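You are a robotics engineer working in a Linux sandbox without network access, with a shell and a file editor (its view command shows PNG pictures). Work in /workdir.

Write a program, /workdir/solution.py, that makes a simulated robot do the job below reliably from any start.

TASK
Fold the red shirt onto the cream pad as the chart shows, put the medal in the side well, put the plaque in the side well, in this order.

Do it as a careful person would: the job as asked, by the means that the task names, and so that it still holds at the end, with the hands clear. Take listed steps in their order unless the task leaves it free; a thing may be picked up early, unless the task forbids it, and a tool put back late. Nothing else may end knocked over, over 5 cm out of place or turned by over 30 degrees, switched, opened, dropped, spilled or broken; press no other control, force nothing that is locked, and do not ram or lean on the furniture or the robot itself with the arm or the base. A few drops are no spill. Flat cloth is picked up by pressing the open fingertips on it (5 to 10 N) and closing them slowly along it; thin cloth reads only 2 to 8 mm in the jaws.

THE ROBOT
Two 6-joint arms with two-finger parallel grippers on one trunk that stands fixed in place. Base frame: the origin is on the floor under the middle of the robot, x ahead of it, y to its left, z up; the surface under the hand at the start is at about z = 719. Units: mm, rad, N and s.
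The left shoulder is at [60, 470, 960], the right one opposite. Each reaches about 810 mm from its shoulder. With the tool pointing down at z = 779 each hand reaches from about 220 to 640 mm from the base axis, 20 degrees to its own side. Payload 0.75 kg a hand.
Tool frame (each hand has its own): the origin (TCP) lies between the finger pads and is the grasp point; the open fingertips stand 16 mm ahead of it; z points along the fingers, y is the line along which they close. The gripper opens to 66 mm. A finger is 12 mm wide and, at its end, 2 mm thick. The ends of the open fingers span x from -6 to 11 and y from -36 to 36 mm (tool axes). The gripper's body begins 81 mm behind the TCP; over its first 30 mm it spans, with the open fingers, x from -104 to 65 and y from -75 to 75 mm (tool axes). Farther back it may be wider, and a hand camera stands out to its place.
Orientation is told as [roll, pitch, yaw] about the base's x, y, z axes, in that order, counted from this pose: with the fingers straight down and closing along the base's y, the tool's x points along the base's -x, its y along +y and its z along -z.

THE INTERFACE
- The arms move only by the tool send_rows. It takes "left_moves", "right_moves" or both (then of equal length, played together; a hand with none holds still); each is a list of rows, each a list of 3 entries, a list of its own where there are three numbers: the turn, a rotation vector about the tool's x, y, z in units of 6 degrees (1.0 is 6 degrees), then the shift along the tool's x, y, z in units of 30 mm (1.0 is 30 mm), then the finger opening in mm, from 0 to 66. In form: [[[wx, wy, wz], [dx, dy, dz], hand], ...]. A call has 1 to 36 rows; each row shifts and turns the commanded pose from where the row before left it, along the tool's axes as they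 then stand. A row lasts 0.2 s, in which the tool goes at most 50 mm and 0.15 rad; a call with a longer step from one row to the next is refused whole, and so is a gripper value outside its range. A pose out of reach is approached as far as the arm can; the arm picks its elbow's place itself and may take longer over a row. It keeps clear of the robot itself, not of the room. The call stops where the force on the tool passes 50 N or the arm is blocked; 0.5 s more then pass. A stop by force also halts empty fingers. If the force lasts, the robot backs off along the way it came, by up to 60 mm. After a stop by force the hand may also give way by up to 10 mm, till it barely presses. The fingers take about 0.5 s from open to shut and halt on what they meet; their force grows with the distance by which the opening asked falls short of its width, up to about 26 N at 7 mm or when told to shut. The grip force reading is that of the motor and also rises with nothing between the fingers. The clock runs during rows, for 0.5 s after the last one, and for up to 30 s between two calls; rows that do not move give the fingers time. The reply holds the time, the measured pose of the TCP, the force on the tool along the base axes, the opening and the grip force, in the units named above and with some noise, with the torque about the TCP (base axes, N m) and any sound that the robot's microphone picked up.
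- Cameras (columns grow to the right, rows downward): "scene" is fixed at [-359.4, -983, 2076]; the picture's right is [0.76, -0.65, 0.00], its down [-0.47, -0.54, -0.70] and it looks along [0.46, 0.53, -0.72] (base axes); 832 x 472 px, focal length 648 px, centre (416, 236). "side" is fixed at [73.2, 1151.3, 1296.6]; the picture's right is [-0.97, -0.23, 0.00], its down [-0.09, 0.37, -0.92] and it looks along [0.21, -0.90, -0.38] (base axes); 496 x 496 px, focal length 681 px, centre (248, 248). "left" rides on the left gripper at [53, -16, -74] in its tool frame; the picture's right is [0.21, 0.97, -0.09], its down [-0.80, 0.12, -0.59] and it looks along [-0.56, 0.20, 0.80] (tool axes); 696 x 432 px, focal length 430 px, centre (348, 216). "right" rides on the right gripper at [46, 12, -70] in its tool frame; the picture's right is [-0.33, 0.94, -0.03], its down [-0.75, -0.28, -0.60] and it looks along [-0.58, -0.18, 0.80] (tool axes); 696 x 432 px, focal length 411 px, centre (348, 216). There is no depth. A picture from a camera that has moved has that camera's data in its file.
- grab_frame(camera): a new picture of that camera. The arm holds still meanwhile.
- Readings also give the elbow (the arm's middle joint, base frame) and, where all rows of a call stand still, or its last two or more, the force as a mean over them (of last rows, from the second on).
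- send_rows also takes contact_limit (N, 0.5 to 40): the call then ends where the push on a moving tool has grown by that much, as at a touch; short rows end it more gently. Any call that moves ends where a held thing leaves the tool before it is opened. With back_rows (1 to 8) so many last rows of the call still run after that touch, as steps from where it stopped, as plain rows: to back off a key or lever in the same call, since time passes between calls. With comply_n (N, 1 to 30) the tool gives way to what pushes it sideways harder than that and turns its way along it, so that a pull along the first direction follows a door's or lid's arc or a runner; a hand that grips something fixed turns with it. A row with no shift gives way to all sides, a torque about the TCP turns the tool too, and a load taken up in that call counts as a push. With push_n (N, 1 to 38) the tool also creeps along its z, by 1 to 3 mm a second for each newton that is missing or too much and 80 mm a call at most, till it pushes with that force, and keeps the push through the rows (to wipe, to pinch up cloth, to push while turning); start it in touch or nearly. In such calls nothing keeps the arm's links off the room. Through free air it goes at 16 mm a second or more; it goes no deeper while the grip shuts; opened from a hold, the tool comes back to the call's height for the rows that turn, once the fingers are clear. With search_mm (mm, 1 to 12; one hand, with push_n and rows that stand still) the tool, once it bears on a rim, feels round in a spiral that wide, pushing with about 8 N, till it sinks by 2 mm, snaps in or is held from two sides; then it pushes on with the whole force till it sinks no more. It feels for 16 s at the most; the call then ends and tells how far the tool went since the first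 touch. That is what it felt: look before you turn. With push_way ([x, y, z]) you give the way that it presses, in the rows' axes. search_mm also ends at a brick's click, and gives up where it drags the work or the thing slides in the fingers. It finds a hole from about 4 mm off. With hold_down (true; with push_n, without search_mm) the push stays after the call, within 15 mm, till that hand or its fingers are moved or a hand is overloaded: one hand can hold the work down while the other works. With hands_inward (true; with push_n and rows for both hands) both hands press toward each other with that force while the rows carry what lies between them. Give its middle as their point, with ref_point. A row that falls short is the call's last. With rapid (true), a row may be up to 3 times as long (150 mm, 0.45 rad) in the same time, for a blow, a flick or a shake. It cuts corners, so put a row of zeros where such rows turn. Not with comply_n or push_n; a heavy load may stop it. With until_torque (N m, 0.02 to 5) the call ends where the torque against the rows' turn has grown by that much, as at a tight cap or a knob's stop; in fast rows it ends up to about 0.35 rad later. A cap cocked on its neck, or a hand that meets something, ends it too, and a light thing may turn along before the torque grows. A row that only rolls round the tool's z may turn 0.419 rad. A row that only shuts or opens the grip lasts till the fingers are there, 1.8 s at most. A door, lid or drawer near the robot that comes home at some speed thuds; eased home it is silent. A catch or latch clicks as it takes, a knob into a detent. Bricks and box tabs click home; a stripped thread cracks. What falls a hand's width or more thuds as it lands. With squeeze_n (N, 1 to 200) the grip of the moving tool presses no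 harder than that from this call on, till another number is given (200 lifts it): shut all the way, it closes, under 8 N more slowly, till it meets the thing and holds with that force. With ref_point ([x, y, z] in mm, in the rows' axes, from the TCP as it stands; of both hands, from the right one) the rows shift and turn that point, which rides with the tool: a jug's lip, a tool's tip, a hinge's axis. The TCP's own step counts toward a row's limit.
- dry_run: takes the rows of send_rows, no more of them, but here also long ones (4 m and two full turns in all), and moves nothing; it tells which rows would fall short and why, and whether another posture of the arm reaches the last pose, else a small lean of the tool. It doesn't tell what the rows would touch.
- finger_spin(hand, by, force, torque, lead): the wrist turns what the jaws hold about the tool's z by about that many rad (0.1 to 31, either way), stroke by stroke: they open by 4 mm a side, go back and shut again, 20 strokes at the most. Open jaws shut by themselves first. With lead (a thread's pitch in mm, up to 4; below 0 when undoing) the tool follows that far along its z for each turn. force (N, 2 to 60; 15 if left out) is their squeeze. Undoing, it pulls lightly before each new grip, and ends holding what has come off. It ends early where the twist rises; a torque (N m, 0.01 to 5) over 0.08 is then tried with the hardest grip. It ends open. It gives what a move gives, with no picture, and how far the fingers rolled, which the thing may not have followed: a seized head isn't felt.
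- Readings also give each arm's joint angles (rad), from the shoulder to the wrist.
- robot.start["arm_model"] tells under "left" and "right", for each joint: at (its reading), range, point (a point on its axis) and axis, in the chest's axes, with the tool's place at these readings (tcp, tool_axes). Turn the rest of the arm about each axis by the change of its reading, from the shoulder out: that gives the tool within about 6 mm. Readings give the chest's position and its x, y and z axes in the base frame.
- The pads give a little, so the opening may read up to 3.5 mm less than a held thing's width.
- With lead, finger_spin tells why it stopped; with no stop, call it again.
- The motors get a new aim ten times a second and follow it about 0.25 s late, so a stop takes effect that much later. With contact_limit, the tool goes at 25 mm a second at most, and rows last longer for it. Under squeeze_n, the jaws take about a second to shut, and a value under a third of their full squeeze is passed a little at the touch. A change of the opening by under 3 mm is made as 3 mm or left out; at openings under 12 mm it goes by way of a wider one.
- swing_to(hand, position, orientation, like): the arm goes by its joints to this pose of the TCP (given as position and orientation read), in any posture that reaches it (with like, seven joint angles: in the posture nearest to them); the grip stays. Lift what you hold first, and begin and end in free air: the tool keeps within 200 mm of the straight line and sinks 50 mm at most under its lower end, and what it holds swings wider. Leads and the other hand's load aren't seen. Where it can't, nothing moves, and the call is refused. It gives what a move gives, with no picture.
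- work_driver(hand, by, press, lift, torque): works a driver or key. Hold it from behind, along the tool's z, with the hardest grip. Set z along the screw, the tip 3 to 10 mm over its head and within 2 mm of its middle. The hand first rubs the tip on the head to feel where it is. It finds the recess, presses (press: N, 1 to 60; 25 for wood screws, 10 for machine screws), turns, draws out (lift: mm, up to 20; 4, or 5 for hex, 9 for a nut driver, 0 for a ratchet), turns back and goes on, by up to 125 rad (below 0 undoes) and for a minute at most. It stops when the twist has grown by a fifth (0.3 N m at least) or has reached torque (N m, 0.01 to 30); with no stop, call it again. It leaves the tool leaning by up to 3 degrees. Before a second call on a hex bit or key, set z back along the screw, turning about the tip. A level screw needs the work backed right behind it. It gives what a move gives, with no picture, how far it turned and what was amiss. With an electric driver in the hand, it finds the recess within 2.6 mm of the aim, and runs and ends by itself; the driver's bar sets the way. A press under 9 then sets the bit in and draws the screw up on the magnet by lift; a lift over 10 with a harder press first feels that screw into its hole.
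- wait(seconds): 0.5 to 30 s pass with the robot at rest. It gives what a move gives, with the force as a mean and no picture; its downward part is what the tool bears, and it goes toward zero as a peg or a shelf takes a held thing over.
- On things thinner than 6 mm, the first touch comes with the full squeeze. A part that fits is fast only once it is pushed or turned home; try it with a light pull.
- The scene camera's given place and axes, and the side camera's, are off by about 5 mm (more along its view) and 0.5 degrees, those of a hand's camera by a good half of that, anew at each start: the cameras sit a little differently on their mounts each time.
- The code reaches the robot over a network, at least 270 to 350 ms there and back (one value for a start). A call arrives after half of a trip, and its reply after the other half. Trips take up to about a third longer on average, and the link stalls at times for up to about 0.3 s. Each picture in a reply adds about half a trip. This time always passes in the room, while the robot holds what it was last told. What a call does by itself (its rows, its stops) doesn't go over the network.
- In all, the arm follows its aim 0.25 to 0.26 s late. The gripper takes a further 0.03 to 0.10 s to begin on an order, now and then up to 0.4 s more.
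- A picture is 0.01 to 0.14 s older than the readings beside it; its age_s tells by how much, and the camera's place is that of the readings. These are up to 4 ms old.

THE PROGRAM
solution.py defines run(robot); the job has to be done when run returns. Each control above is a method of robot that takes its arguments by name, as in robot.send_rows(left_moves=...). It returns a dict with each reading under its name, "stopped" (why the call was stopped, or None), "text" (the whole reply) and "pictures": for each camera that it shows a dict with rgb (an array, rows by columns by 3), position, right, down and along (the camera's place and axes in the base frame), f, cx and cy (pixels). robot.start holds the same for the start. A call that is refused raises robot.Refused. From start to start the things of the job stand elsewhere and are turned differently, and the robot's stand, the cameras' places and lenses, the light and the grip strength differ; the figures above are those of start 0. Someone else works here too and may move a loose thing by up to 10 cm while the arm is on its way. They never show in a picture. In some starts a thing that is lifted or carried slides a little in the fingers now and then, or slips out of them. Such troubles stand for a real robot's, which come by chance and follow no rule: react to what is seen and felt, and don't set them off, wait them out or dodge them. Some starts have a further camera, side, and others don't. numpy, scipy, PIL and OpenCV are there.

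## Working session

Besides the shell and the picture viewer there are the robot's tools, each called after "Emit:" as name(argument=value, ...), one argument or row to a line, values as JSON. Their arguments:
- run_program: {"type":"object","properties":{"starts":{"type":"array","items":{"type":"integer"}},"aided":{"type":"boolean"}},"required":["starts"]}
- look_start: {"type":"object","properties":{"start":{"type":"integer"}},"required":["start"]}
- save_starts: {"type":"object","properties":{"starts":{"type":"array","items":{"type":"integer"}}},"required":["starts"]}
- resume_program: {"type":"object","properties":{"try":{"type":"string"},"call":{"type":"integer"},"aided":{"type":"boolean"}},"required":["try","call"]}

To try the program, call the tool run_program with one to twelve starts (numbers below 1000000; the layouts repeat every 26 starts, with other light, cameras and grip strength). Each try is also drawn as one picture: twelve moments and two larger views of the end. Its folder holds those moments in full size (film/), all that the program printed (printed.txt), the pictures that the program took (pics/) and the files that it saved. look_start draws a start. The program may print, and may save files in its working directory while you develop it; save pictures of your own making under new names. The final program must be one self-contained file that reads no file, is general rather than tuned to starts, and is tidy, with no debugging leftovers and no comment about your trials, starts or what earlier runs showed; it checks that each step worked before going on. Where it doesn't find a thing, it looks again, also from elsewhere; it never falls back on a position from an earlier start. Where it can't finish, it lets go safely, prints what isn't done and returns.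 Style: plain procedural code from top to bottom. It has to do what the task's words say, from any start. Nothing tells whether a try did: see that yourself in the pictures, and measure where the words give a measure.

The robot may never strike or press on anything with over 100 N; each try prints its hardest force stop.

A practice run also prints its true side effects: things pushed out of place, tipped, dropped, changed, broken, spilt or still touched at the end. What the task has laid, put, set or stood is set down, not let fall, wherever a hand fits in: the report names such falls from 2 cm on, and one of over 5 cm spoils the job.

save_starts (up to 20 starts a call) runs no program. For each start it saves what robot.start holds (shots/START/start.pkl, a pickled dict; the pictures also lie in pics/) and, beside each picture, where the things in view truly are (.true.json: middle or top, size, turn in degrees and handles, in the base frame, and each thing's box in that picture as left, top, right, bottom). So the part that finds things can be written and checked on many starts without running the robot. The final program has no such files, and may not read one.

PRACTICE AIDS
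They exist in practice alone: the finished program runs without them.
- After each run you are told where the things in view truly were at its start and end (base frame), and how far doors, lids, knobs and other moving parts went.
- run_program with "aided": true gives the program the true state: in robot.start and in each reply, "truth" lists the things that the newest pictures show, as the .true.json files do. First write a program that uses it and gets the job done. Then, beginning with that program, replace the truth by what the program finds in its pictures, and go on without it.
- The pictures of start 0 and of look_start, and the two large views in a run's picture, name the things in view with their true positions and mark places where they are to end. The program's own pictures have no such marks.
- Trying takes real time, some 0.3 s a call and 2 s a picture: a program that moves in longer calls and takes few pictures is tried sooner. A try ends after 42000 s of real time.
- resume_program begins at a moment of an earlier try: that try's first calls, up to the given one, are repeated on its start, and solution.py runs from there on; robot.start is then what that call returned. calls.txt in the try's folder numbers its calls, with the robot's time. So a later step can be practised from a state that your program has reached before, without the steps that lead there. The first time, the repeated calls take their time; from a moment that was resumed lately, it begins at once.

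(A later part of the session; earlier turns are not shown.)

View /workdir/runs/079_start4189/film.png

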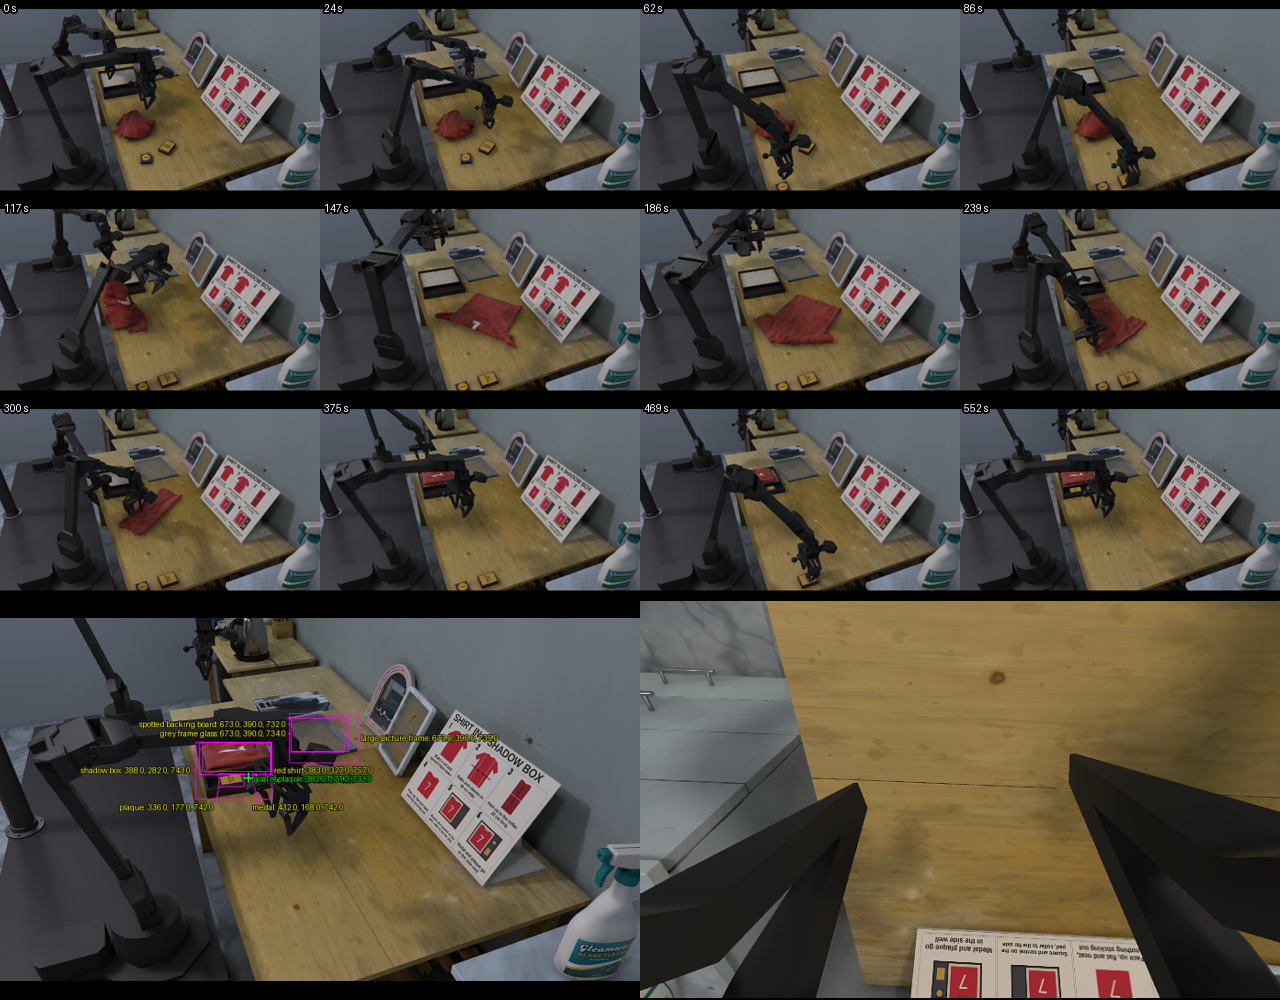

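View /workdir/tmp/m.png

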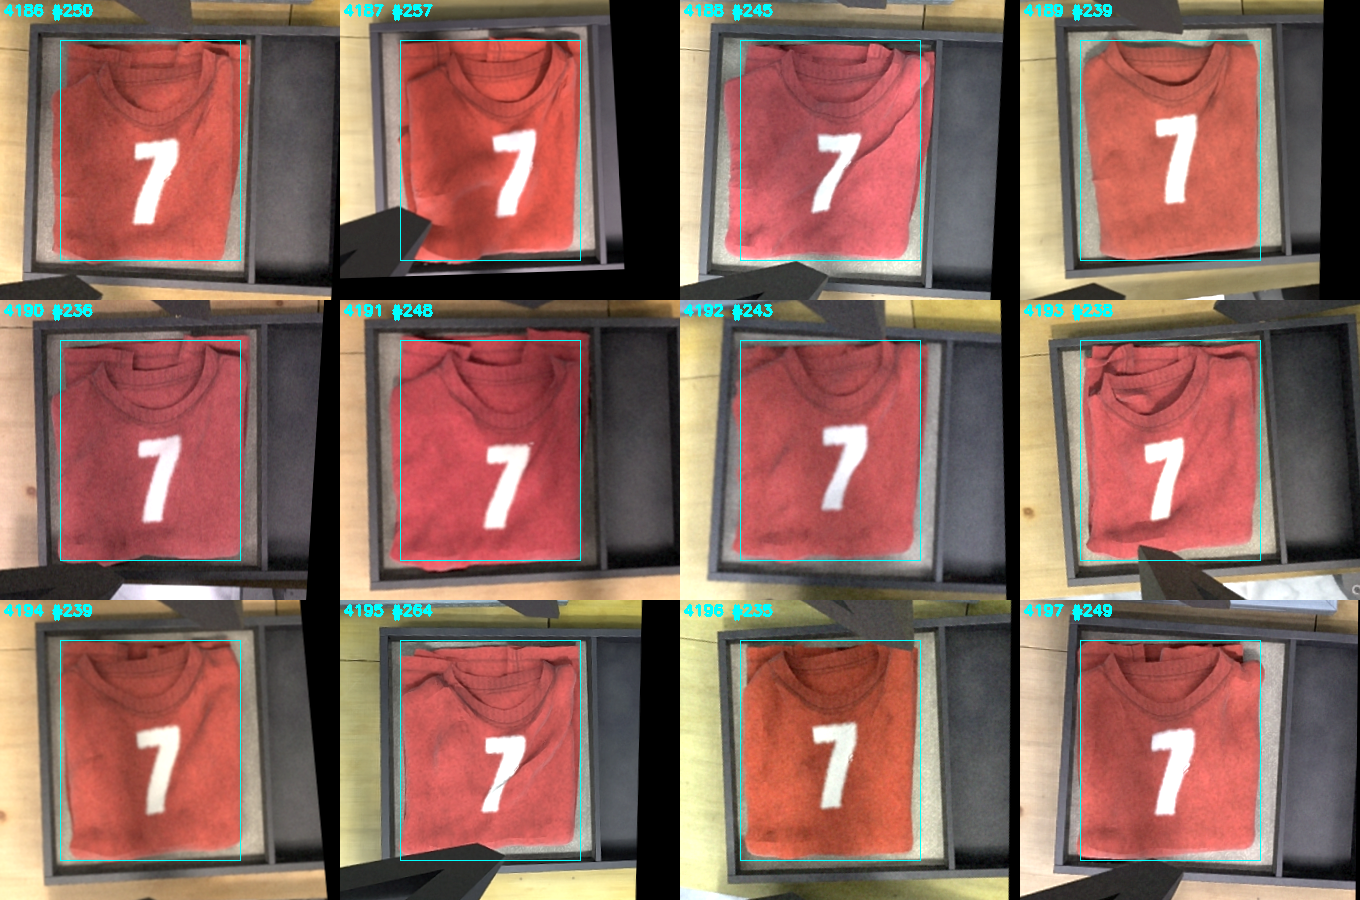

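Emit:
run_program(
  starts=[4198,4199,4200,4201,4202,4203,4204,4205,4206,4207,4208,4209],
)

```text
start 4198: the program ran to its end; ended at 532 s after 272 calls; force stops 0; side effects: none; picture: runs/080_start4198/film.png
truly, at the start (base frame, mm): red shirt middle [414.0, 35.0, 749.0], its own corners (two of the hem, then the upper outer ends) [[363.0, 13.0, 730.0], [419.0, 41.0, 729.0], [446.0, -28.0, 729.0], [373.0, 151.0, 729.0]], the middle of its top edge [461.0, 69.0, 729.0], 22% lying open; medal middle [425.0, -251.0, 736.0], turned -93.0 degrees; side well top [476.0, 341.0, 734.0], turned -100.0 degrees; plaque middle [254.0, -218.0, 736.0], turned -84.0 degrees; shadow box middle [495.0, 450.0, 744.0], turned -100.0 degrees; pad middle [502.0, 492.0, 742.0]
truly, at the end (base frame, mm): red shirt middle [508.0, 491.0, 755.0], its own corners (two of the hem, then the upper outer ends) [[614.0, 532.0, 757.0], [607.0, 455.0, 754.0], [542.0, 525.0, 751.0], [518.0, 456.0, 760.0]], the middle of its top edge [606.0, 476.0, 753.0], 28% lying open; medal middle [527.0, 338.0, 742.0], turned 172.0 degrees; side well top [476.0, 341.0, 734.0], turned -100.0 degrees; plaque middle [435.0, 350.0, 742.0], turned -100.0 degrees; spray bottle trigger middle [484.0, -648.0, 1093.0], turned to -0.0 degrees (shut 0.0, open 20.0); spray bottle middle [504.0, -678.0, 1002.0], turned -57.0 degrees; shadow box middle [495.0, 450.0, 744.0], turned -100.0 degrees; pad middle [502.0, 492.0, 742.0]
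truly, parts that move: spray bottle trigger turns from 0 (shut) to 20 (open) degrees: -0 at the start, -0 to -0 on the way, -0 at the end; white frame strut turns from 0 (shut) to 38 (open) degrees: 38.4 at the start, 38.4 to 38.4 on the way, 38.4 at the end
The shirt is 203 by 189 mm, 7 mm off the middle and 0 degrees askew; it sticks out by 17 mm at most.
Not done: folding the shirt as neatly as the chart shows.

start 4199: the program ran to its end; ended at 564 s after 282 calls; force stops 0; side effects: none; picture: runs/080_start4199/film.png
truly, at the start (base frame, mm): red shirt middle [410.0, -78.0, 743.0], its own corners (two of the hem, then the upper outer ends) [[378.0, -123.0, 724.0], [411.0, -71.0, 723.0], [469.0, -116.0, 723.0], [315.0, 0.0, 723.0]], the middle of its top edge [433.0, -25.0, 723.0], 22% lying open; medal middle [380.0, -294.0, 731.0], turned -61.0 degrees; side well top [365.0, 305.0, 728.0], turned -81.0 degrees; plaque middle [498.0, -309.0, 731.0], turned 20.0 degrees
truly, at the end (base frame, mm): red shirt middle [328.0, 460.0, 751.0], its own corners (two of the hem, then the upper outer ends) [[434.0, 527.0, 758.0], [440.0, 470.0, 755.0], [346.0, 531.0, 751.0], [327.0, 434.0, 752.0]], the middle of its top edge [424.0, 462.0, 757.0], 27% lying open; medal middle [410.0, 316.0, 737.0], turned 8.0 degrees; side well top [362.0, 308.0, 728.0], turned -81.0 degrees; plaque middle [315.0, 302.0, 737.0], turned -81.0 degrees; pad middle [338.0, 458.0, 736.0]; shadow box middle [345.0, 417.0, 738.0], turned -81.0 degrees; large picture frame middle [612.0, 511.0, 729.0], turned 100.0 degrees; grey frame glass middle [612.0, 511.0, 728.0], turned 100.0 degrees; spotted backing board middle [612.0, 511.0, 726.0], turned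 100.0 degrees
truly, parts that move: spray bottle trigger turns from 0 (shut) to 20 (open) degrees: -0 at the start, -0 to -0 on the way, -0 at the end; white frame strut turns from 0 (shut) to 38 (open) degrees: 38.3 at the start, 38.3 to 38.3 on the way, 38.3 at the end
The shirt is 217 by 179 mm, 2 mm off the middle and 2 degrees askew; it sticks out by 7 mm at most.

start 4200: the program ran to its end; ended at 568 s after 307 calls; force stops 0; side effects: none; picture: runs/080_start4200/film.png
truly, at the start (base frame, mm): red shirt middle [363.0, -75.0, 742.0], its own corners (two of the hem, then the upper outer ends) [[312.0, -96.0, 723.0], [368.0, -70.0, 722.0], [393.0, -139.0, 721.0], [325.0, 42.0, 721.0]], the middle of its top edge [411.0, -42.0, 722.0], 22% lying open; medal middle [281.0, -328.0, 729.0], turned -106.0 degrees; side well top [342.0, 272.0, 726.0], turned -87.0 degrees; plaque middle [408.0, -362.0, 728.0], turned -106.0 degrees
truly, at the end (base frame, mm): red shirt middle [323.0, 434.0, 749.0], its own corners (two of the hem, then the upper outer ends) [[417.0, 452.0, 747.0], [438.0, 398.0, 745.0], [323.0, 472.0, 747.0], [347.0, 415.0, 747.0]], the middle of its top edge [424.0, 448.0, 748.0], 27% lying open; medal middle [390.0, 279.0, 735.0], turned -87.0 degrees; side well top [340.0, 274.0, 726.0], turned -88.0 degrees; plaque middle [295.0, 275.0, 734.0], turned -87.0 degrees; pad middle [335.0, 428.0, 734.0]; shadow box middle [336.0, 385.0, 736.0], turned -88.0 degrees; large picture frame middle [638.0, 419.0, 727.0], turned 92.0 degrees; grey frame glass middle [638.0, 419.0, 726.0], turned 92.0 degrees; spotted backing board middle [638.0, 419.0, 724.0], turned 92.0 degrees
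truly, parts that move: white frame strut turns from 0 (shut) to 38 (open) degrees: 38.4 at the start, 38.4 to 38.4 on the way, 38.4 at the end
Carrying the plaque: a move was stopped in row 8 (right hand): the held thing left the tool; the commanded pose is now the measured one
The shirt is 204 by 186 mm, 12 mm off the middle and 4 degrees askew; it sticks out by 15 mm at most.
Carrying the plaque: a move was stopped in row 12 (right hand): the held thing left the tool; the commanded pose is now the measured one
Carrying the plaque: a move was stopped in row 11 (right hand): the held thing left the tool; the commanded pose is now the measured one

start 4201: the program ran to its end; ended at 519 s after 270 calls; force stops 0; side effects: none; picture: runs/080_start4201/film.png
truly, at the start (base frame, mm): red shirt middle [347.0, -97.0, 732.0], its own corners (two of the hem, then the upper outer ends) [[296.0, -119.0, 713.0], [351.0, -92.0, 712.0], [378.0, -161.0, 711.0], [308.0, 19.0, 712.0]], the middle of its top edge [394.0, -64.0, 712.0], 22% lying open; medal middle [306.0, -320.0, 720.0], turned -64.0 degrees; side well top [366.0, 268.0, 716.0], turned -99.0 degrees; plaque middle [422.0, -371.0, 718.0], turned 28.0 degrees; shadow box middle [384.0, 377.0, 726.0], turned -99.0 degrees
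truly, at the end (base frame, mm): red shirt middle [387.0, 428.0, 739.0], its own corners (two of the hem, then the upper outer ends) [[495.0, 429.0, 739.0], [494.0, 390.0, 746.0], [416.0, 480.0, 737.0], [395.0, 392.0, 741.0]], the middle of its top edge [482.0, 420.0, 740.0], 26% lying open; medal middle [411.0, 266.0, 726.0], turned -8.0 degrees; side well top [366.0, 271.0, 716.0], turned -99.0 degrees; plaque middle [316.0, 282.0, 724.0], turned 81.0 degrees; pad middle [391.0, 422.0, 724.0]; shadow box middle [384.0, 380.0, 726.0], turned -99.0 degrees
truly, parts that move: white frame strut turns from 0 (shut) to 38 (open) degrees: 38.4 at the start, 38.4 to 38.4 on the way, 38.4 at the end
The shirt is 208 by 177 mm, 7 mm off the middle and 3 degrees askew; it sticks out by 6 mm at most.

start 4202: the program ran to its end; ended at 530 s after 265 calls; force stops 0; side effects: none; picture: runs/080_start4202/film.png
truly, at the start (base frame, mm): red shirt middle [462.0, 2.0, 749.0], its own corners (two of the hem, then the upper outer ends) [[413.0, -24.0, 730.0], [466.0, 8.0, 729.0], [499.0, -58.0, 728.0], [412.0, 114.0, 728.0]], the middle of its top edge [506.0, 39.0, 729.0], 22% lying open; medal middle [363.0, -279.0, 737.0], turned -119.0 degrees; side well top [475.0, 309.0, 733.0], turned -95.0 degrees; plaque middle [519.0, -271.0, 736.0], turned -77.0 degrees
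truly, at the end (base frame, mm): red shirt middle [488.0, 471.0, 758.0], its own corners (two of the hem, then the upper outer ends) [[612.0, 510.0, 758.0], [591.0, 479.0, 758.0], [464.0, 488.0, 754.0], [483.0, 444.0, 758.0]], the middle of its top edge [583.0, 470.0, 761.0], 25% lying open; medal middle [527.0, 305.0, 743.0], turned -96.0 degrees; side well top [475.0, 311.0, 733.0], turned -95.0 degrees; plaque middle [431.0, 318.0, 742.0], turned -95.0 degrees; shadow box middle [485.0, 421.0, 743.0], turned -95.0 degrees; pad middle [489.0, 464.0, 741.0]; spray bottle middle [646.0, -724.0, 1002.0], turned -62.0 degrees
truly, parts that move: white frame strut turns from 0 (shut) to 38 (open) degrees: 38.4 at the start, 38.4 to 38.4 on the way, 38.4 at the end
The shirt is 215 by 161 mm, 11 mm off the middle and 2 degrees askew; it sticks out by 9 mm at most.

start 4203: the program ran to its end; ended at 534 s after 272 calls; force stops 0; side effects: none; picture: runs/080_start4203/film.png
truly, at the start (base frame, mm): red shirt middle [491.0, 34.0, 747.0], its own corners (two of the hem, then the upper outer ends) [[458.0, -11.0, 728.0], [492.0, 41.0, 727.0], [550.0, -4.0, 726.0], [397.0, 113.0, 727.0]], the middle of its top edge [514.0, 87.0, 727.0], 22% lying open; medal middle [444.0, -271.0, 736.0], turned -47.0 degrees; side well top [402.0, 383.0, 731.0], turned -73.0 degrees; plaque middle [649.0, -212.0, 734.0], turned 84.0 degrees; shadow box middle [370.0, 489.0, 741.0], turned -73.0 degrees; pad middle [358.0, 530.0, 739.0]
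truly, at the end (base frame, mm): red shirt middle [344.0, 530.0, 755.0], its own corners (two of the hem, then the upper outer ends) [[447.0, 576.0, 756.0], [465.0, 531.0, 759.0], [330.0, 606.0, 751.0], [362.0, 507.0, 756.0]], the middle of its top edge [437.0, 550.0, 761.0], 27% lying open; medal middle [448.0, 398.0, 742.0], turned 16.0 degrees; side well top [401.0, 385.0, 731.0], turned -73.0 degrees; plaque middle [352.0, 372.0, 740.0], turned -73.0 degrees; shadow box middle [370.0, 491.0, 741.0], turned -73.0 degrees; pad middle [358.0, 532.0, 739.0]
truly, parts that move: spray bottle trigger turns from 0 (shut) to 20 (open) degrees: -0 at the start, -0 to -0 on the way, -0 at the end; white frame strut turns from 0 (shut) to 38 (open) degrees: 38.4 at the start, 38.4 to 38.4 on the way, 38.4 at the end
The shirt is 214 by 183 mm, 7 mm off the middle and 3 degrees askew; it sticks out by 11 mm at most.

start 4204: the program ran to its end; ended at 529 s after 271 calls; force stops 0; side effects: none; picture: runs/080_start4204/film.png
truly, at the start (base frame, mm): red shirt middle [459.0, 51.0, 742.0], its own corners (two of the hem, then the upper outer ends) [[407.0, 31.0, 723.0], [463.0, 57.0, 721.0], [487.0, -13.0, 721.0], [423.0, 169.0, 721.0]], the middle of its top edge [507.0, 83.0, 722.0], 22% lying open; medal middle [453.0, -220.0, 729.0], turned -133.0 degrees; side well top [437.0, 300.0, 726.0], turned -82.0 degrees; plaque middle [556.0, -277.0, 729.0], turned 9.0 degrees; shadow box middle [422.0, 410.0, 736.0], turned -82.0 degrees
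truly, at the end (base frame, mm): red shirt middle [415.0, 454.0, 749.0], its own corners (two of the hem, then the upper outer ends) [[505.0, 491.0, 752.0], [539.0, 392.0, 753.0], [381.0, 482.0, 747.0], [433.0, 435.0, 748.0]], the middle of its top edge [498.0, 451.0, 749.0], 27% lying open; medal middle [486.0, 311.0, 735.0], turned -82.0 degrees; side well top [437.0, 302.0, 726.0], turned -82.0 degrees; plaque middle [392.0, 299.0, 735.0], turned -83.0 degrees; pad middle [416.0, 454.0, 734.0]; shadow box middle [422.0, 412.0, 736.0], turned -82.0 degrees
truly, parts that move: spray bottle trigger turns from 0 (shut) to 20 (open) degrees: -0 at the start, -0 to -0 on the way, -0 at the end; white frame strut turns from 0 (shut) to 38 (open) degrees: 38.3 at the start, 38.3 to 38.3 on the way, 38.3 at the end
The shirt is 214 by 188 mm, 14 mm off the middle and 2 degrees askew; it sticks out by 14 mm at most.

start 4205: the program ran to its end; ended at 540 s after 279 calls; force stops 0; side effects: none; picture: runs/080_start4205/film.png
truly, at the start (base frame, mm): red shirt middle [385.0, -39.0, 743.0], its own corners (two of the hem, then the upper outer ends) [[334.0, -62.0, 725.0], [389.0, -33.0, 723.0], [418.0, -101.0, 723.0], [340.0, 76.0, 723.0]], the middle of its top edge [430.0, -3.0, 724.0], 22% lying open; medal middle [323.0, -362.0, 732.0], turned -65.0 degrees; side well top [375.0, 254.0, 728.0], turned -79.0 degrees; plaque middle [514.0, -314.0, 730.0], turned 79.0 degrees; shadow box middle [353.0, 363.0, 738.0], turned -79.0 degrees
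truly, at the end (base frame, mm): red shirt middle [337.0, 419.0, 751.0], its own corners (two of the hem, then the upper outer ends) [[438.0, 475.0, 752.0], [438.0, 442.0, 753.0], [352.0, 481.0, 750.0], [344.0, 386.0, 752.0]], the middle of its top edge [436.0, 436.0, 757.0], 26% lying open; medal middle [421.0, 269.0, 738.0], turned 12.0 degrees; side well top [373.0, 258.0, 728.0], turned -79.0 degrees; plaque middle [327.0, 252.0, 736.0], turned 102.0 degrees; pad middle [343.0, 409.0, 736.0]; shadow box middle [352.0, 366.0, 738.0], turned -79.0 degrees; large picture frame middle [628.0, 473.0, 729.0], turned 98.0 degrees; grey frame glass middle [628.0, 473.0, 728.0], turned 98.0 degrees; spotted backing board middle [628.0, 473.0, 726.0], turned 98.0 degrees
truly, parts that move: white frame strut turns from 0 (shut) to 38 (open) degrees: 38.4 at the start, 38.4 to 38.4 on the way, 38.4 at the end; spray bottle trigger turns from 0 (shut) to 20 (open) degrees: -0 at the start, -0 to -0 on the way, -0 at the end
The shirt is 208 by 176 mm, 11 mm off the middle and 1 degrees askew; it sticks out by 6 mm at most.
Carrying the medal: a move was stopped in row 8 (right hand): the held thing left the tool; the commanded pose is now the measured one

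start 4206: the program ran to its end; ended at 501 s after 266 calls; force stops 0; side effects: none; picture: runs/080_start4206/film.png
truly, at the start (base frame, mm): red shirt middle [392.0, -164.0, 735.0], its own corners (two of the hem, then the upper outer ends) [[336.0, -162.0, 716.0], [398.0, -161.0, 715.0], [392.0, -234.0, 714.0], [406.0, -42.0, 715.0]], the middle of its top edge [449.0, -155.0, 715.0], 22% lying open; medal middle [351.0, -366.0, 722.0], turned -94.0 degrees; side well top [519.0, 235.0, 719.0], turned -101.0 degrees; plaque middle [482.0, -394.0, 721.0], turned 78.0 degrees
truly, at the end (base frame, mm): red shirt middle [542.0, 383.0, 742.0], its own corners (two of the hem, then the upper outer ends) [[662.0, 436.0, 761.0], [651.0, 384.0, 746.0], [537.0, 387.0, 743.0], [513.0, 307.0, 743.0]], the middle of its top edge [630.0, 345.0, 744.0], 28% lying open; medal middle [569.0, 230.0, 728.0], turned -11.0 degrees; side well top [515.0, 236.0, 719.0], turned -101.0 degrees; plaque middle [468.0, 244.0, 727.0], turned 80.0 degrees; pad middle [545.0, 387.0, 727.0]; shadow box middle [536.0, 345.0, 729.0], turned -101.0 degrees
The shirt is 212 by 185 mm, 8 mm off the middle and 3 degrees askew; it sticks out by 24 mm at most.
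Not done: folding the shirt as neatly as the chart shows.

start 4207: the program ran to its end; ended at 526 s after 283 calls; force stops 0; side effects: none; picture: runs/080_start4207/film.png
truly, at the start (base frame, mm): red shirt middle [364.0, -192.0, 746.0], its own corners (two of the hem, then the upper outer ends) [[308.0, -191.0, 727.0], [370.0, -188.0, 726.0], [367.0, -262.0, 725.0], [373.0, -69.0, 725.0]], the middle of its top edge [420.0, -180.0, 726.0], 22% lying open; medal middle [275.0, -448.0, 734.0], turned -125.0 degrees; side well top [423.0, 246.0, 730.0], turned -100.0 degrees; plaque middle [399.0, -482.0, 732.0], turned -171.0 degrees
truly, at the end (base frame, mm): red shirt middle [433.0, 400.0, 753.0], its own corners (two of the hem, then the upper outer ends) [[553.0, 418.0, 752.0], [543.0, 364.0, 753.0], [462.0, 453.0, 751.0], [417.0, 380.0, 754.0]], the middle of its top edge [523.0, 383.0, 753.0], 28% lying open; medal middle [472.0, 237.0, 740.0], turned -10.0 degrees; side well top [423.0, 246.0, 730.0], turned -100.0 degrees; plaque middle [375.0, 253.0, 738.0], turned -100.0 degrees; pad middle [448.0, 397.0, 738.0]; shadow box middle [441.0, 355.0, 740.0], turned -100.0 degrees
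truly, parts that move: spray bottle trigger turns from 0 (shut) to 20 (open) degrees: -0 at the start, -0 to -0 on the way, -0 at the end; white frame strut turns from 0 (shut) to 38 (open) degrees: 38.4 at the start, 38.4 to 38.4 on the way, 38.4 at the end
The shirt is 221 by 179 mm, 6 mm off the middle and 0 degrees askew; it sticks out by 6 mm at most.

start 4208: the program ran to its end; ended at 520 s after 273 calls; force stops 0; side effects: none; picture: runs/080_start4208/film.png
truly, at the start (base frame, mm): red shirt middle [394.0, -115.0, 747.0], its own corners (two of the hem, then the upper outer ends) [[340.0, -128.0, 728.0], [399.0, -110.0, 727.0], [415.0, -181.0, 727.0], [371.0, 6.0, 727.0]], the middle of its top edge [446.0, -88.0, 727.0], 22% lying open; medal middle [222.0, -353.0, 735.0], turned -83.0 degrees; side well top [433.0, 174.0, 731.0], turned -95.0 degrees; plaque middle [333.0, -424.0, 735.0], turned 118.0 degrees; shadow box middle [442.0, 284.0, 741.0], turned -95.0 degrees; pad middle [446.0, 327.0, 739.0]
truly, at the end (base frame, mm): red shirt middle [441.0, 331.0, 756.0], its own corners (two of the hem, then the upper outer ends) [[548.0, 345.0, 753.0], [548.0, 302.0, 760.0], [429.0, 344.0, 759.0], [452.0, 276.0, 756.0]], the middle of its top edge [533.0, 321.0, 754.0], 24% lying open; medal middle [479.0, 173.0, 741.0], turned -5.0 degrees; side well top [429.0, 177.0, 731.0], turned -95.0 degrees; plaque middle [383.0, 181.0, 741.0], turned 85.0 degrees; pad middle [444.0, 329.0, 739.0]; shadow box middle [440.0, 287.0, 741.0], turned -95.0 degrees; spray bottle trigger middle [462.0, -787.0, 1091.0], turned to -0.0 degrees (shut 0.0, open 20.0); spray bottle middle [470.0, -822.0, 1000.0], turned -76.0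 degrees
truly, parts that move: spray bottle trigger turns from 0 (shut) to 20 (open) degrees: -0 at the start, -0 to -0 on the way, -0 at the end; white frame strut turns from 0 (shut) to 38 (open) degrees: 38.4 at the start, 38.4 to 38.4 on the way, 38.4 at the end
The shirt is 211 by 165 mm, 4 mm off the middle and 0 degrees askew; it sticks out by 8 mm at most.
Carrying the medal: a move was stopped in row 10 (right hand): the held thing left the tool; the commanded pose is now the measured one

start 4209: the program ran to its end; ended at 560 s after 289 calls; force stops 0; side effects: none; picture: runs/080_start4209/film.png
truly, at the start (base frame, mm): red shirt middle [425.0, -92.0, 740.0], its own corners (two of the hem, then the upper outer ends) [[373.0, -113.0, 721.0], [429.0, -86.0, 720.0], [454.0, -156.0, 720.0], [387.0, 25.0, 720.0]], the middle of its top edge [472.0, -59.0, 720.0], 22% lying open; medal middle [405.0, -309.0, 728.0], turned -74.0 degrees; side well top [394.0, 248.0, 725.0], turned -77.0 degrees; plaque middle [514.0, -296.0, 727.0], turned -66.0 degrees; shadow box middle [370.0, 356.0, 735.0], turned -77.0 degrees; pad middle [360.0, 398.0, 733.0]
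truly, at the end (base frame, mm): red shirt middle [356.0, 401.0, 747.0], its own corners (two of the hem, then the upper outer ends) [[443.0, 434.0, 745.0], [483.0, 383.0, 744.0], [352.0, 485.0, 741.0], [387.0, 385.0, 748.0]], the middle of its top edge [460.0, 403.0, 744.0], 27% lying open; medal middle [440.0, 262.0, 734.0], turned 102.0 degrees; side well top [394.0, 250.0, 725.0], turned -77.0 degrees; plaque middle [345.0, 242.0, 733.0], turned -76.0 degrees; pad middle [360.0, 399.0, 733.0]; shadow box middle [370.0, 358.0, 735.0], turned -77.0 degrees; large picture frame middle [630.0, 515.0, 726.0], turned 102.0 degrees; grey frame glass middle [630.0, 515.0, 725.0], turned 102.0 degrees; spotted backing board middle [630.0, 515.0, 723.0], turned 102.0 degrees
truly, parts that move: white frame strut turns from 0 (shut) to 38 (open) degrees: 38.4 at the start, 38.4 to 38.4 on the way, 38.4 at the end
The shirt is 209 by 185 mm, 1 mm off the middle and 1 degrees askew; it sticks out by 16 mm at most.
Not done: folding the shirt as neatly as the chart shows.
```

```bash
cd /workdir && python3 dev/fin.py 080
```

```text
(no output)
```

View /workdir/tmp/m.png

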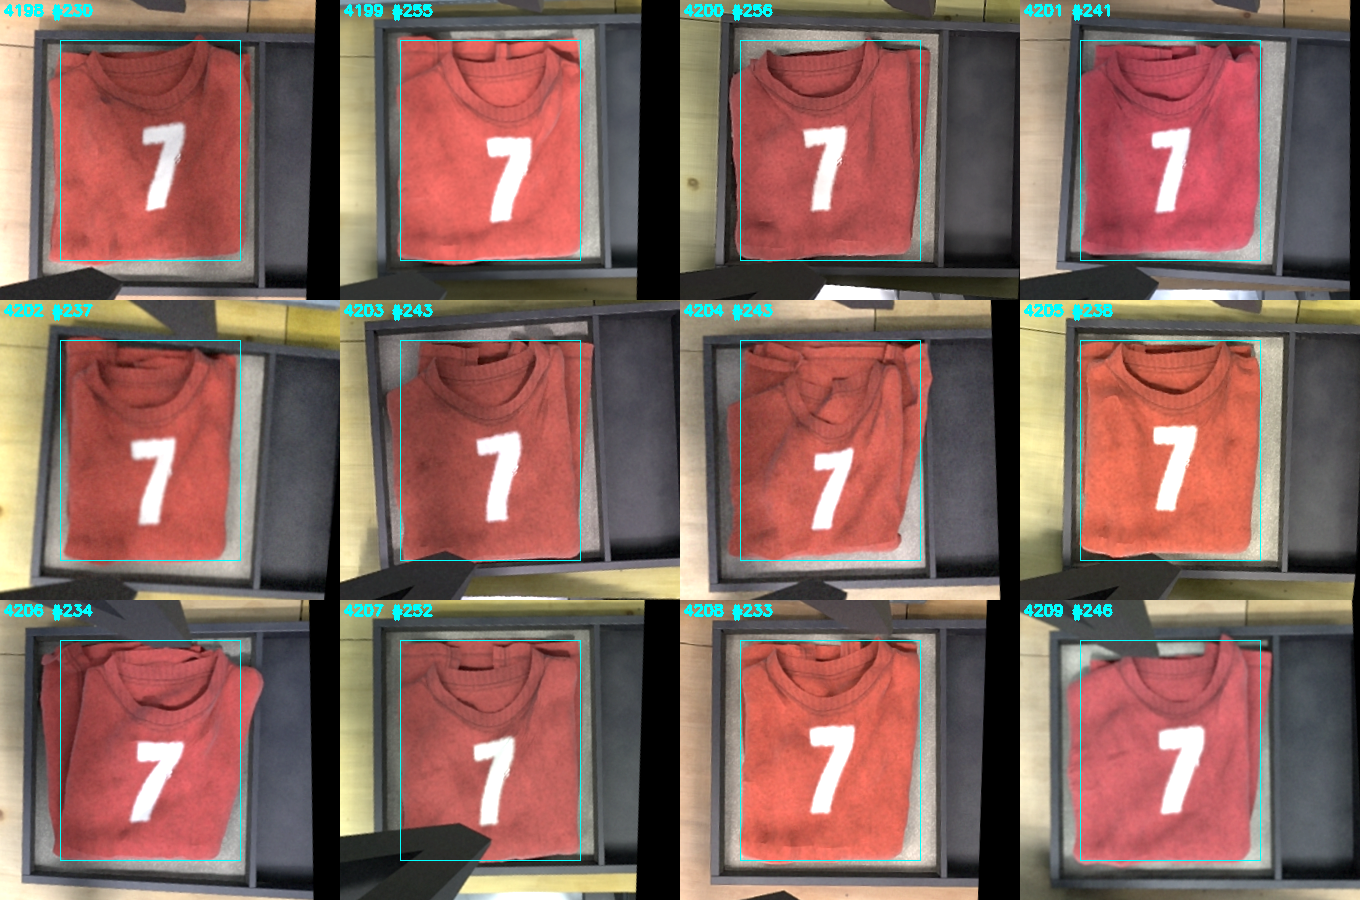

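```bash
cd /workdir && ls runs/080_start4206 && cat dev/raw.py && ls runs/080_start4206/pics/*.png | sed 's/.*\///' | tr '\n' ' '
```

```text
calls.txt
film
film.png
pics
printed.txt
solution.py
# overview pictures of a clean run, laid out from above with the uncorrected camera data
import glob,sys,json,cv2,numpy as np
ims=[]; S=int(sys.argv[3]); C=int(sys.argv[2])
for f in sorted(glob.glob('/workdir/runs/'+sys.argv[1]+'/pics/*t.png')):
    c=json.load(open(f[:-3]+'json')); p=np.array(c['position']); A=np.array([c['right'],c['down'],c['along']])
    if int(f.split('/')[-1][:3])<70 or p[2]<1050: continue
    ray=A.T@[0,-.12,1]; g=p+ray*(735-p[2])/ray[2]
    X,Y=np.meshgrid(np.linspace(300,-300,S),np.linspace(300,-300,S),indexing='ij'); P=(np.dstack([X+g[0],Y+g[1],0*X+735])-p)@A.T
    im=cv2.remap(cv2.imread(f),(P[...,:2]/P[...,2:]*c['f']+[c['cx'],c['cy']]).astype(np.float32),None,cv2.INTER_LINEAR)
    if (im[...,2]>1.7*im[...,1].astype(float)+5).mean()<.05: continue
    cv2.putText(im,f.split('/')[-1][:5],(3,15),0,.5,(255,255,0),2); ims.append(im)
ims=eval('ims['+(sys.argv[4] if len(sys.argv)>4 else ':')+']')
while len(ims)%C: ims.append(ims[0]*0)
cv2.imwrite('/workdir/tmp/m.png',np.vstack([np.hstack(ims[i:i+C]) for i in range(0,len(ims),C)]))
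000_left.png 000_right.png 000_scene.png 000_side.png 002_left.png 003_right.png 006_left.png 007_right.png 010_left.png 011_right.png 013_left.png 014_right.png 017_left.png 018_right.png 020_left.png 021_right.png 024_left.png 025_right.png 028_right.png 030_right.png 042_right.png 044_right.png 047_right.png 058_right.png 061_right.png 063_right.png 067_left.png 075_right.png 077_right.png 089_right.png 091_right.png 094_right.png 110_right.png 112_right.png 114_right.png 116_right.png 119_left.png 120_right.png 129_right.png 131_right.png 134_left.png 135_right.png 149_right.png 151_left.png 154_right.png 156_left.png 157_right.png 165_right.png 167_right.png 175_right.png 177_right.png 179_left.png 181_left.png 183_right.png 189_left.png 194_right.png 201_right.png 204_right.png 206_left.png 208_left.png 210_right.png 212_right.png 216_left.png 225_left.png 227_left.png 234_left.png 236_left.png 238_right.png 240_right.png 250_left.png 252_left.png 255_left.png 257_left.png 266_left.png 269_left.png 271_left.png 273_right.png 275_right.png 285_left.png 287_left.png 289_left.png 291_left.png 301_left.png 303_left.png 305_left.png 
```

```bash
cd /workdir && cat src/d_see.py | sed -n 1,238p
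```

```text
# ---------------------------------------------------------------- finding things

def rectangle(x0, x1, y0, y1):
    return np.array([[x0, y0], [x1, y0], [x1, y1], [x0, y1]], float)


PAD = rectangle(-119.5, 119.5, -106, 106)   # the box, in the frame of its pad
BOX = rectangle(-130, 130, -202, 117)
AROUND_BOX = rectangle(-150, 150, -235, 150)
WELL_Y, WELL_FLOOR, PAD_TOP, RIM = -153.0, 6.0, 18.0, 32.0
FACES = {'medal': (52, 52), 'plaque': (46, 63)}   # the medal's blue case and the plaque's gold plate
TOP = grid((120, -680), (920, 900), 2)             # the places of a cloth map


def votes(shots, test, places, height=0.0):
    """For each place, how many shots show it passing the test and how many show it failing."""
    yes, no = np.zeros((2,) + places.shape[:2], np.float32)
    for shot in shots:
        passed, clear = test(shot), ARM[shot['hand']]['clear']
        yes += from_above(shot, (passed & clear).astype(np.float32), places, height)
        no += from_above(shot, (~passed & clear).astype(np.float32), places, height)
    return yes, no


def evidence(shots, test, places, height=0.0):
    yes, no = votes(shots, test, places, height)
    return (yes - no) / np.maximum(yes + no, 1)


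def best_frame(places, parts, angles):
    """The frame in which polygons cover the most of their maps, and the area covered; parts are (map, polygon)."""
    step = places[1, 0, 0] - places[0, 0, 0]
    half = int(max(np.linalg.norm(polygon, axis=1).max() for _, polygon in parts) / step) + 2
    around = grid((-half, -half), (half + 1, half + 1)) * step
    best = None, -np.inf
    for angle in angles:
        score = sum(cv2.filter2D(image.astype(np.float32), -1, np.clip(depth(turned(polygon, angle), around) / step + 0.5, 0, 1),
                                 borderType=cv2.BORDER_CONSTANT) for image, polygon in parts) * step ** 2
        if score.max() > best[1]:
            best = np.r_[places.reshape(-1, 2)[score.argmax()], angle], score.max()
    return best


def depth(polygon, points):
    """How far points lie inside a convex polygon whose corners run anticlockwise."""
    sides = np.roll(polygon, -1, axis=0) - polygon
    inward = turned(sides, QUARTER) / np.linalg.norm(sides, axis=1)[:, None]
    return (np.asarray(points)[..., :2] @ inward.T - (polygon * inward).sum(1)).min(-1)


def find_box(shots):
    """Roughly the frame of the pad, from the black rim and well round it, and whether they are clearly seen."""
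    places = grid((100, -100), (850, 900), 4)
    black = evidence(shots, is_black, places, RIM - 5)
    parts = [(1.5 * black, BOX), (-1.3 * black, PAD), (-0.5 * black, AROUND_BOX)]
    frame, area = best_frame(places, parts, np.arange(-0.8, 0.8, 0.03))
    STATE['score'] = area  #DEV
    return frame, area > 30000


def find_table(shots):
    """The frame of the table's near right corner."""
    places = grid((0, -850), (900, 900), 3)
    yes, no = votes(shots, lambda shot: is_wood(shot) | is_cloth(shot), places)
    top = np.where(depth(BOX, into(WORLD['pad'], places)) > -12, 0, np.clip(yes - 1.5 * no, -1, 1))

    def edge(along, weights):
        order = np.argsort(-along)
        gain = np.cumsum(weights[order])
        return gain.max(), along[order][gain.argmax()]

    front = (top != 0) & (abs(into(WORLD['pad'], places) - [-150, -280]) < [250, 560]).all(-1)
    _, near, angle = max((*edge(turned(places[front], -angle)[:, 0], top[front]), angle) for angle in np.arange(-0.5, 0.5, 0.005))
    along = turned(places, -angle)
    band = abs(along[..., 0] - near - 200) < 170
    return np.r_[turned([near, edge(along[band][:, 1], top[band])[1]], angle), angle]


def look(hand, xy, distance, wide=None):
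    """A picture of a place, with the other hand out of the way."""
    goals = {hand: viewpoint(hand, xy, distance, wide)}
    if np.linalg.norm(aim(other(hand))[0] - rest(other(hand))[0]) > 30:
        goals[other(hand)] = rest(other(hand))
    swing(goals)
    return photograph(hand)


def fit_box(shots, frame):
    """The pad's frame, refined by the outline of the box."""
    outline = []
    for shot in shots:
        black = cv2.GaussianBlur(is_black(shot).astype(np.float32), (0, 0), 1.2)
        border = (abs(black - 0.5) < 0.25) & ARM[shot['hand']]['clear'] & ~grown(is_cloth(shot), 9)
        pixels, inward = np.argwhere(border)[:, ::-1], np.dstack(np.gradient(black))[border][:, ::-1]
        foot, top, within = (to_plane(shot, pixels + step * inward, WORLD['z'] + z) for step, z in ((0, 0), (0, RIM), (4, RIM)))
        outer = depth(BOX, into(frame, within)) > depth(BOX, into(frame, top)) + 0.5
        outline.append([foot[outer], top[outer]])
    outline = np.concatenate(outline, axis=1)
    for softness in (5.0, 1.5):
        frame = least_squares(lambda guess: depth(BOX, into(guess, outline)).max(0), frame, loss='arctan', f_scale=softness,
                              x_scale=[1, 1, 0.005]).x
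    STATE['inliers'] = (abs(depth(BOX, into(frame, outline)).max(0)) < 3).sum()  #DEV
    return frame


def see_box():
    """Measure anew where the box stands."""
    for aside in (0, 0, 130, -130, 0):
        pad = WORLD['pad']
        shots = [look('left', out_of(pad, [0, y + aside]), 480, pad[2]) for y in (-130, 30)]
        frame, clear = find_box(shots)
        if clear:
            WORLD['pad'] = fit_box(shots, frame)
            if np.linalg.norm(frame[:2] - pad[:2]) < 40:
                return
    raise Trouble('the box is not seen')


def gold_on_blue(blueness):
    """For each place of a map, how clearly it is the middle of a gold disc between four blue corners."""
    blueness = np.nan_to_num(blueness)
    corners = [np.roll(cv2.blur(blueness, (5, 5)), corner, (0, 1)) for corner in itertools.product((-20, 20), repeat=2)]
    return np.min(corners + [-cv2.blur(blueness, (19, 19))], axis=0)


def find_block(shot, name, near, radius):
    """Frame of the medal or the plaque, its x along the longer side, or None if it is not near this place."""
    redness, blueness, brightness = colours(shot)
    feature = np.clip(blueness - redness, -0.5, 0.4) if name == 'medal' else np.log(brightness) - redness - blueness / 2
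    feature[~ARM[shot['hand']]['clear'] | grown(is_cloth(shot) & (brightness > 70), 3)] = np.nan
    not_gold = ((blueness > -0.08) & ~np.isnan(feature)).astype(np.float32)
    around = grid((-radius - 45, -radius - 45), (radius + 45, radius + 45))
    best = 0.13, None
    for angle in np.arange(0, QUARTER if name == 'medal' else np.pi, 0.035):
        places = out_of(np.r_[near[:2], angle], around)
        image = from_above(shot, feature, places, 11 if name == 'medal' else 17)
        slopes = [np.nan_to_num(np.clip(np.roll(image, -2, k) - np.roll(image, 2, k), -0.5, 0.5)) for k in (0, 1)]
        free = depth(rectangle(15, 480, 15, 1100), into(WORLD['table'], places)) > 0
        if name == 'medal':
            face = 0.4 * gold_on_blue(image) - 0.05
        else:
            face = -2 * cv2.blur(from_above(shot, not_gold, places, 17), (37, 53))
        for scale in np.arange(0.9, 1.13, 0.04):
            short, long = np.round(np.array(FACES[name]) * scale / 2).astype(int)
            ends, sides = cv2.blur(slopes[0], (2 * short - 3, 1)), cv2.blur(slopes[1], (1, 2 * long - 3))
            edges = np.array([np.roll(ends, long, 0), -np.roll(ends, -long, 0),
                              np.roll(sides, short, 1), -np.roll(sides, -short, 1)])
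            score = (0.8 * edges.min(0) + 0.2 * edges.mean(0) + face) * free
            if score.max() > best[0]:
                best = score.max(), np.r_[places.reshape(-1, 2)[score.argmax()], angle]
    STATE['score'] = best[0]  #DEV
    return best[1]


def cloth_map(shots, height):
    """The places of TOP that the shirt covers, and those along its outline that no shot shows."""
    yes, no = votes(shots, is_cloth, TOP, height)
    parts = blobs(opened((yes > 0.8 * no + 0.1) & (into(WORLD['table'], TOP)[..., 0] < 560), 3), 300)
    cloth = ndimage.binary_fill_holes(parts[0]) if parts else np.zeros(yes.shape, bool)
    return cloth, grown(cloth, 5) & ~cloth & (yes + no < 0.5)


def shoot_cloth(xy, wide, height, distance):
    """As many pictures as it takes to see all of the shirt's outline."""
    shots, elsewhere = [], [out_of(WORLD['table'], [200, y]) for y in (250, 900, 520)]
    for _ in range(6):
        shots.append(look('left' if xy[1] > 0 else 'right', xy, distance, wide))
        cloth, hidden = cloth_map(shots, height)
        if not cloth.any():
            if not elsewhere:
                raise Trouble('the shirt is not seen')
            xy = elsewhere.pop()
        elif blobs(hidden, 25):
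            gap = TOP[blobs(hidden)[0]]
            xy, wide = gap[np.linalg.norm(gap - TOP[cloth].mean(0), axis=1).argsort()[len(gap) * 3 // 4]], None
        else:
            break
    return shots


def see_cloth(xy, wide=None, height=6.0, distance=450):
    return cloth_map(shoot_cloth(xy, wide, height, distance), height)[0]


def covered(cloth, points):
    cells = np.round((np.asarray(points) - TOP[0, 0]) / 2).astype(int)
    return cloth[tuple(np.moveaxis(np.clip(cells, 0, np.array(cloth.shape) - 1), -1, 0))]


def outmost(points, direction):
    """The middle of the points that lie farthest in a direction."""
    along = turned(points, -direction)[:, 0]
    return points[along > along.max() - 3].mean(0)


def profile(points):
    """The least and the greatest x of the points, lane by lane."""
    lanes = np.round((points[:, 1] - points[:, 1].min()) / 6).astype(int)
    return [extreme(points[:, 0], lanes, np.unique(lanes)) for extreme in (ndimage.minimum, ndimage.maximum)]


def fit_rectangle(cloth, angle):
    """Frame and size of the folded shirt, its x being the axis nearest to the angle."""
    points = TOP[cloth]

    def sides(turn):
        local = turned(points, -turn)
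        found = profile(local) + profile(local[:, ::-1])
        return [np.median(side) for side in found], sum(np.minimum(abs(side - np.median(side)), 15).sum() for side in found)

    angle = min(angle + np.arange(-0.78, 0.78, 0.01), key=lambda turn: sides(turn)[1])
    x0, x1, y0, y1 = sides(angle)[0]
    return np.r_[turned([(x0 + x1) / 2, (y0 + y1) / 2], angle), angle], np.array([x1 - x0, y1 - y0])


def survey():
    """Photograph the table from both hands, high and low and at many turns of the wrists, and measure it."""
    shots = []
    for left, right, wide in (((430, 430), (380, -430), QUARTER), ((430, 280), (400, -80), QUARTER),
                              ((420, 60), (420, -280), 0)):
        swing({'left': viewpoint('left', left, 520, wide), 'right': viewpoint('right', right, 520, wide)})
        shots += [photograph(hand) for hand in HANDS]
    high = list(shots)
    for left, right in (((400, 60, 150, -1.9), (560, -280, 130, 1.9)), ((600, 120, 130, -1.2), (380, -200, 150, 0.9)),
                        ((540, 40, 130, -0.3), (500, -330, 110, -0.4)), ((440, 170, 150, 1.0), (520, -90, 150, -1.4))):
        swing({hand: at(hand, place[:2], *place[2:], 66.0) for hand, place in zip(HANDS, (left, right))})
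        shots += [photograph(hand) for hand in HANDS]
    corners = {hand: study_fingers(hand, shots[k::2]) for k, hand in enumerate(HANDS)}
    for step, search in ((2, 90), (1.5, 15)):
        WORLD['pad'], clear = find_box(high[::2])
        calibrate(shots, corners, step, search)
    if clear:
        WORLD['pad'] = fit_box(high[::2], WORLD['pad'])
    else:
        see_box()
    WORLD['table'] = find_table(high)
```

```bash
cd /workdir && python3 dev/raw.py 080_start4206 4 340 -12:
```

```text
(no output)
```

View /workdir/tmp/m.png

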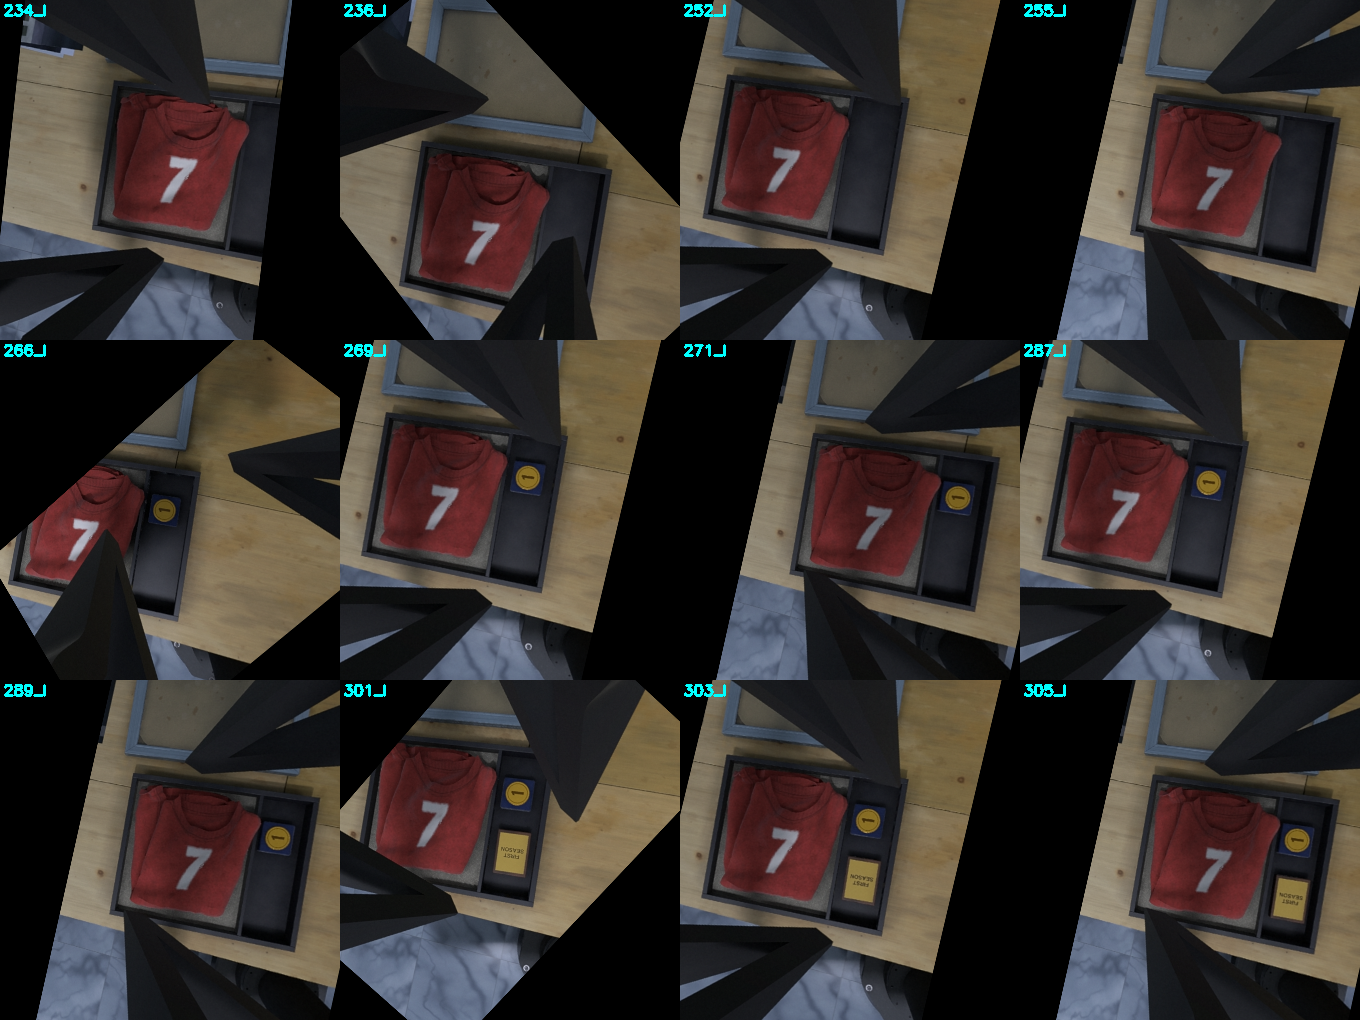

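```bash
cd /workdir && python3 dev/raw.py 080_start4206 4 340 -25:-13 && cp tmp/m.png tmp/m1.png; sed -n 165,200p runs/080_start4206/calls.txt | cut -c1-200
```

```text
165 294.8 s send_rows
166 297.4 s send_rows
167 298.8 s send_rows
168 300.6 s send_rows
169 300.9 s grab_frame
170 302.7 s send_rows
171 303.0 s grab_frame
172 306.4 s send_rows
173 306.7 s grab_frame
174 310.4 s send_rows
175 310.7 s grab_frame
176 314.5 s send_rows
177 314.8 s grab_frame
178 316.8 s send_rows
179 317.1 s grab_frame
180 319.7 s send_rows
181 322.8 s send_rows
182 323.1 s grab_frame
183 324.9 s send_rows
184 326.1 s send_rows
185 328.1 s send_rows
186 334.7 s send_rows
187 337.1 s send_rows
188 339.3 s send_rows
189 341.7 s send_rows
190 342.0 s grab_frame
191 343.8 s send_rows
192 344.1 s grab_frame
193 346.9 s send_rows
194 353.6 s send_rows
195 360.2 s send_rows
196 365.6 s send_rows
197 367.4 s send_rows
198 367.7 s grab_frame
199 369.3 s send_rows
200 369.6 s grab_frame
```

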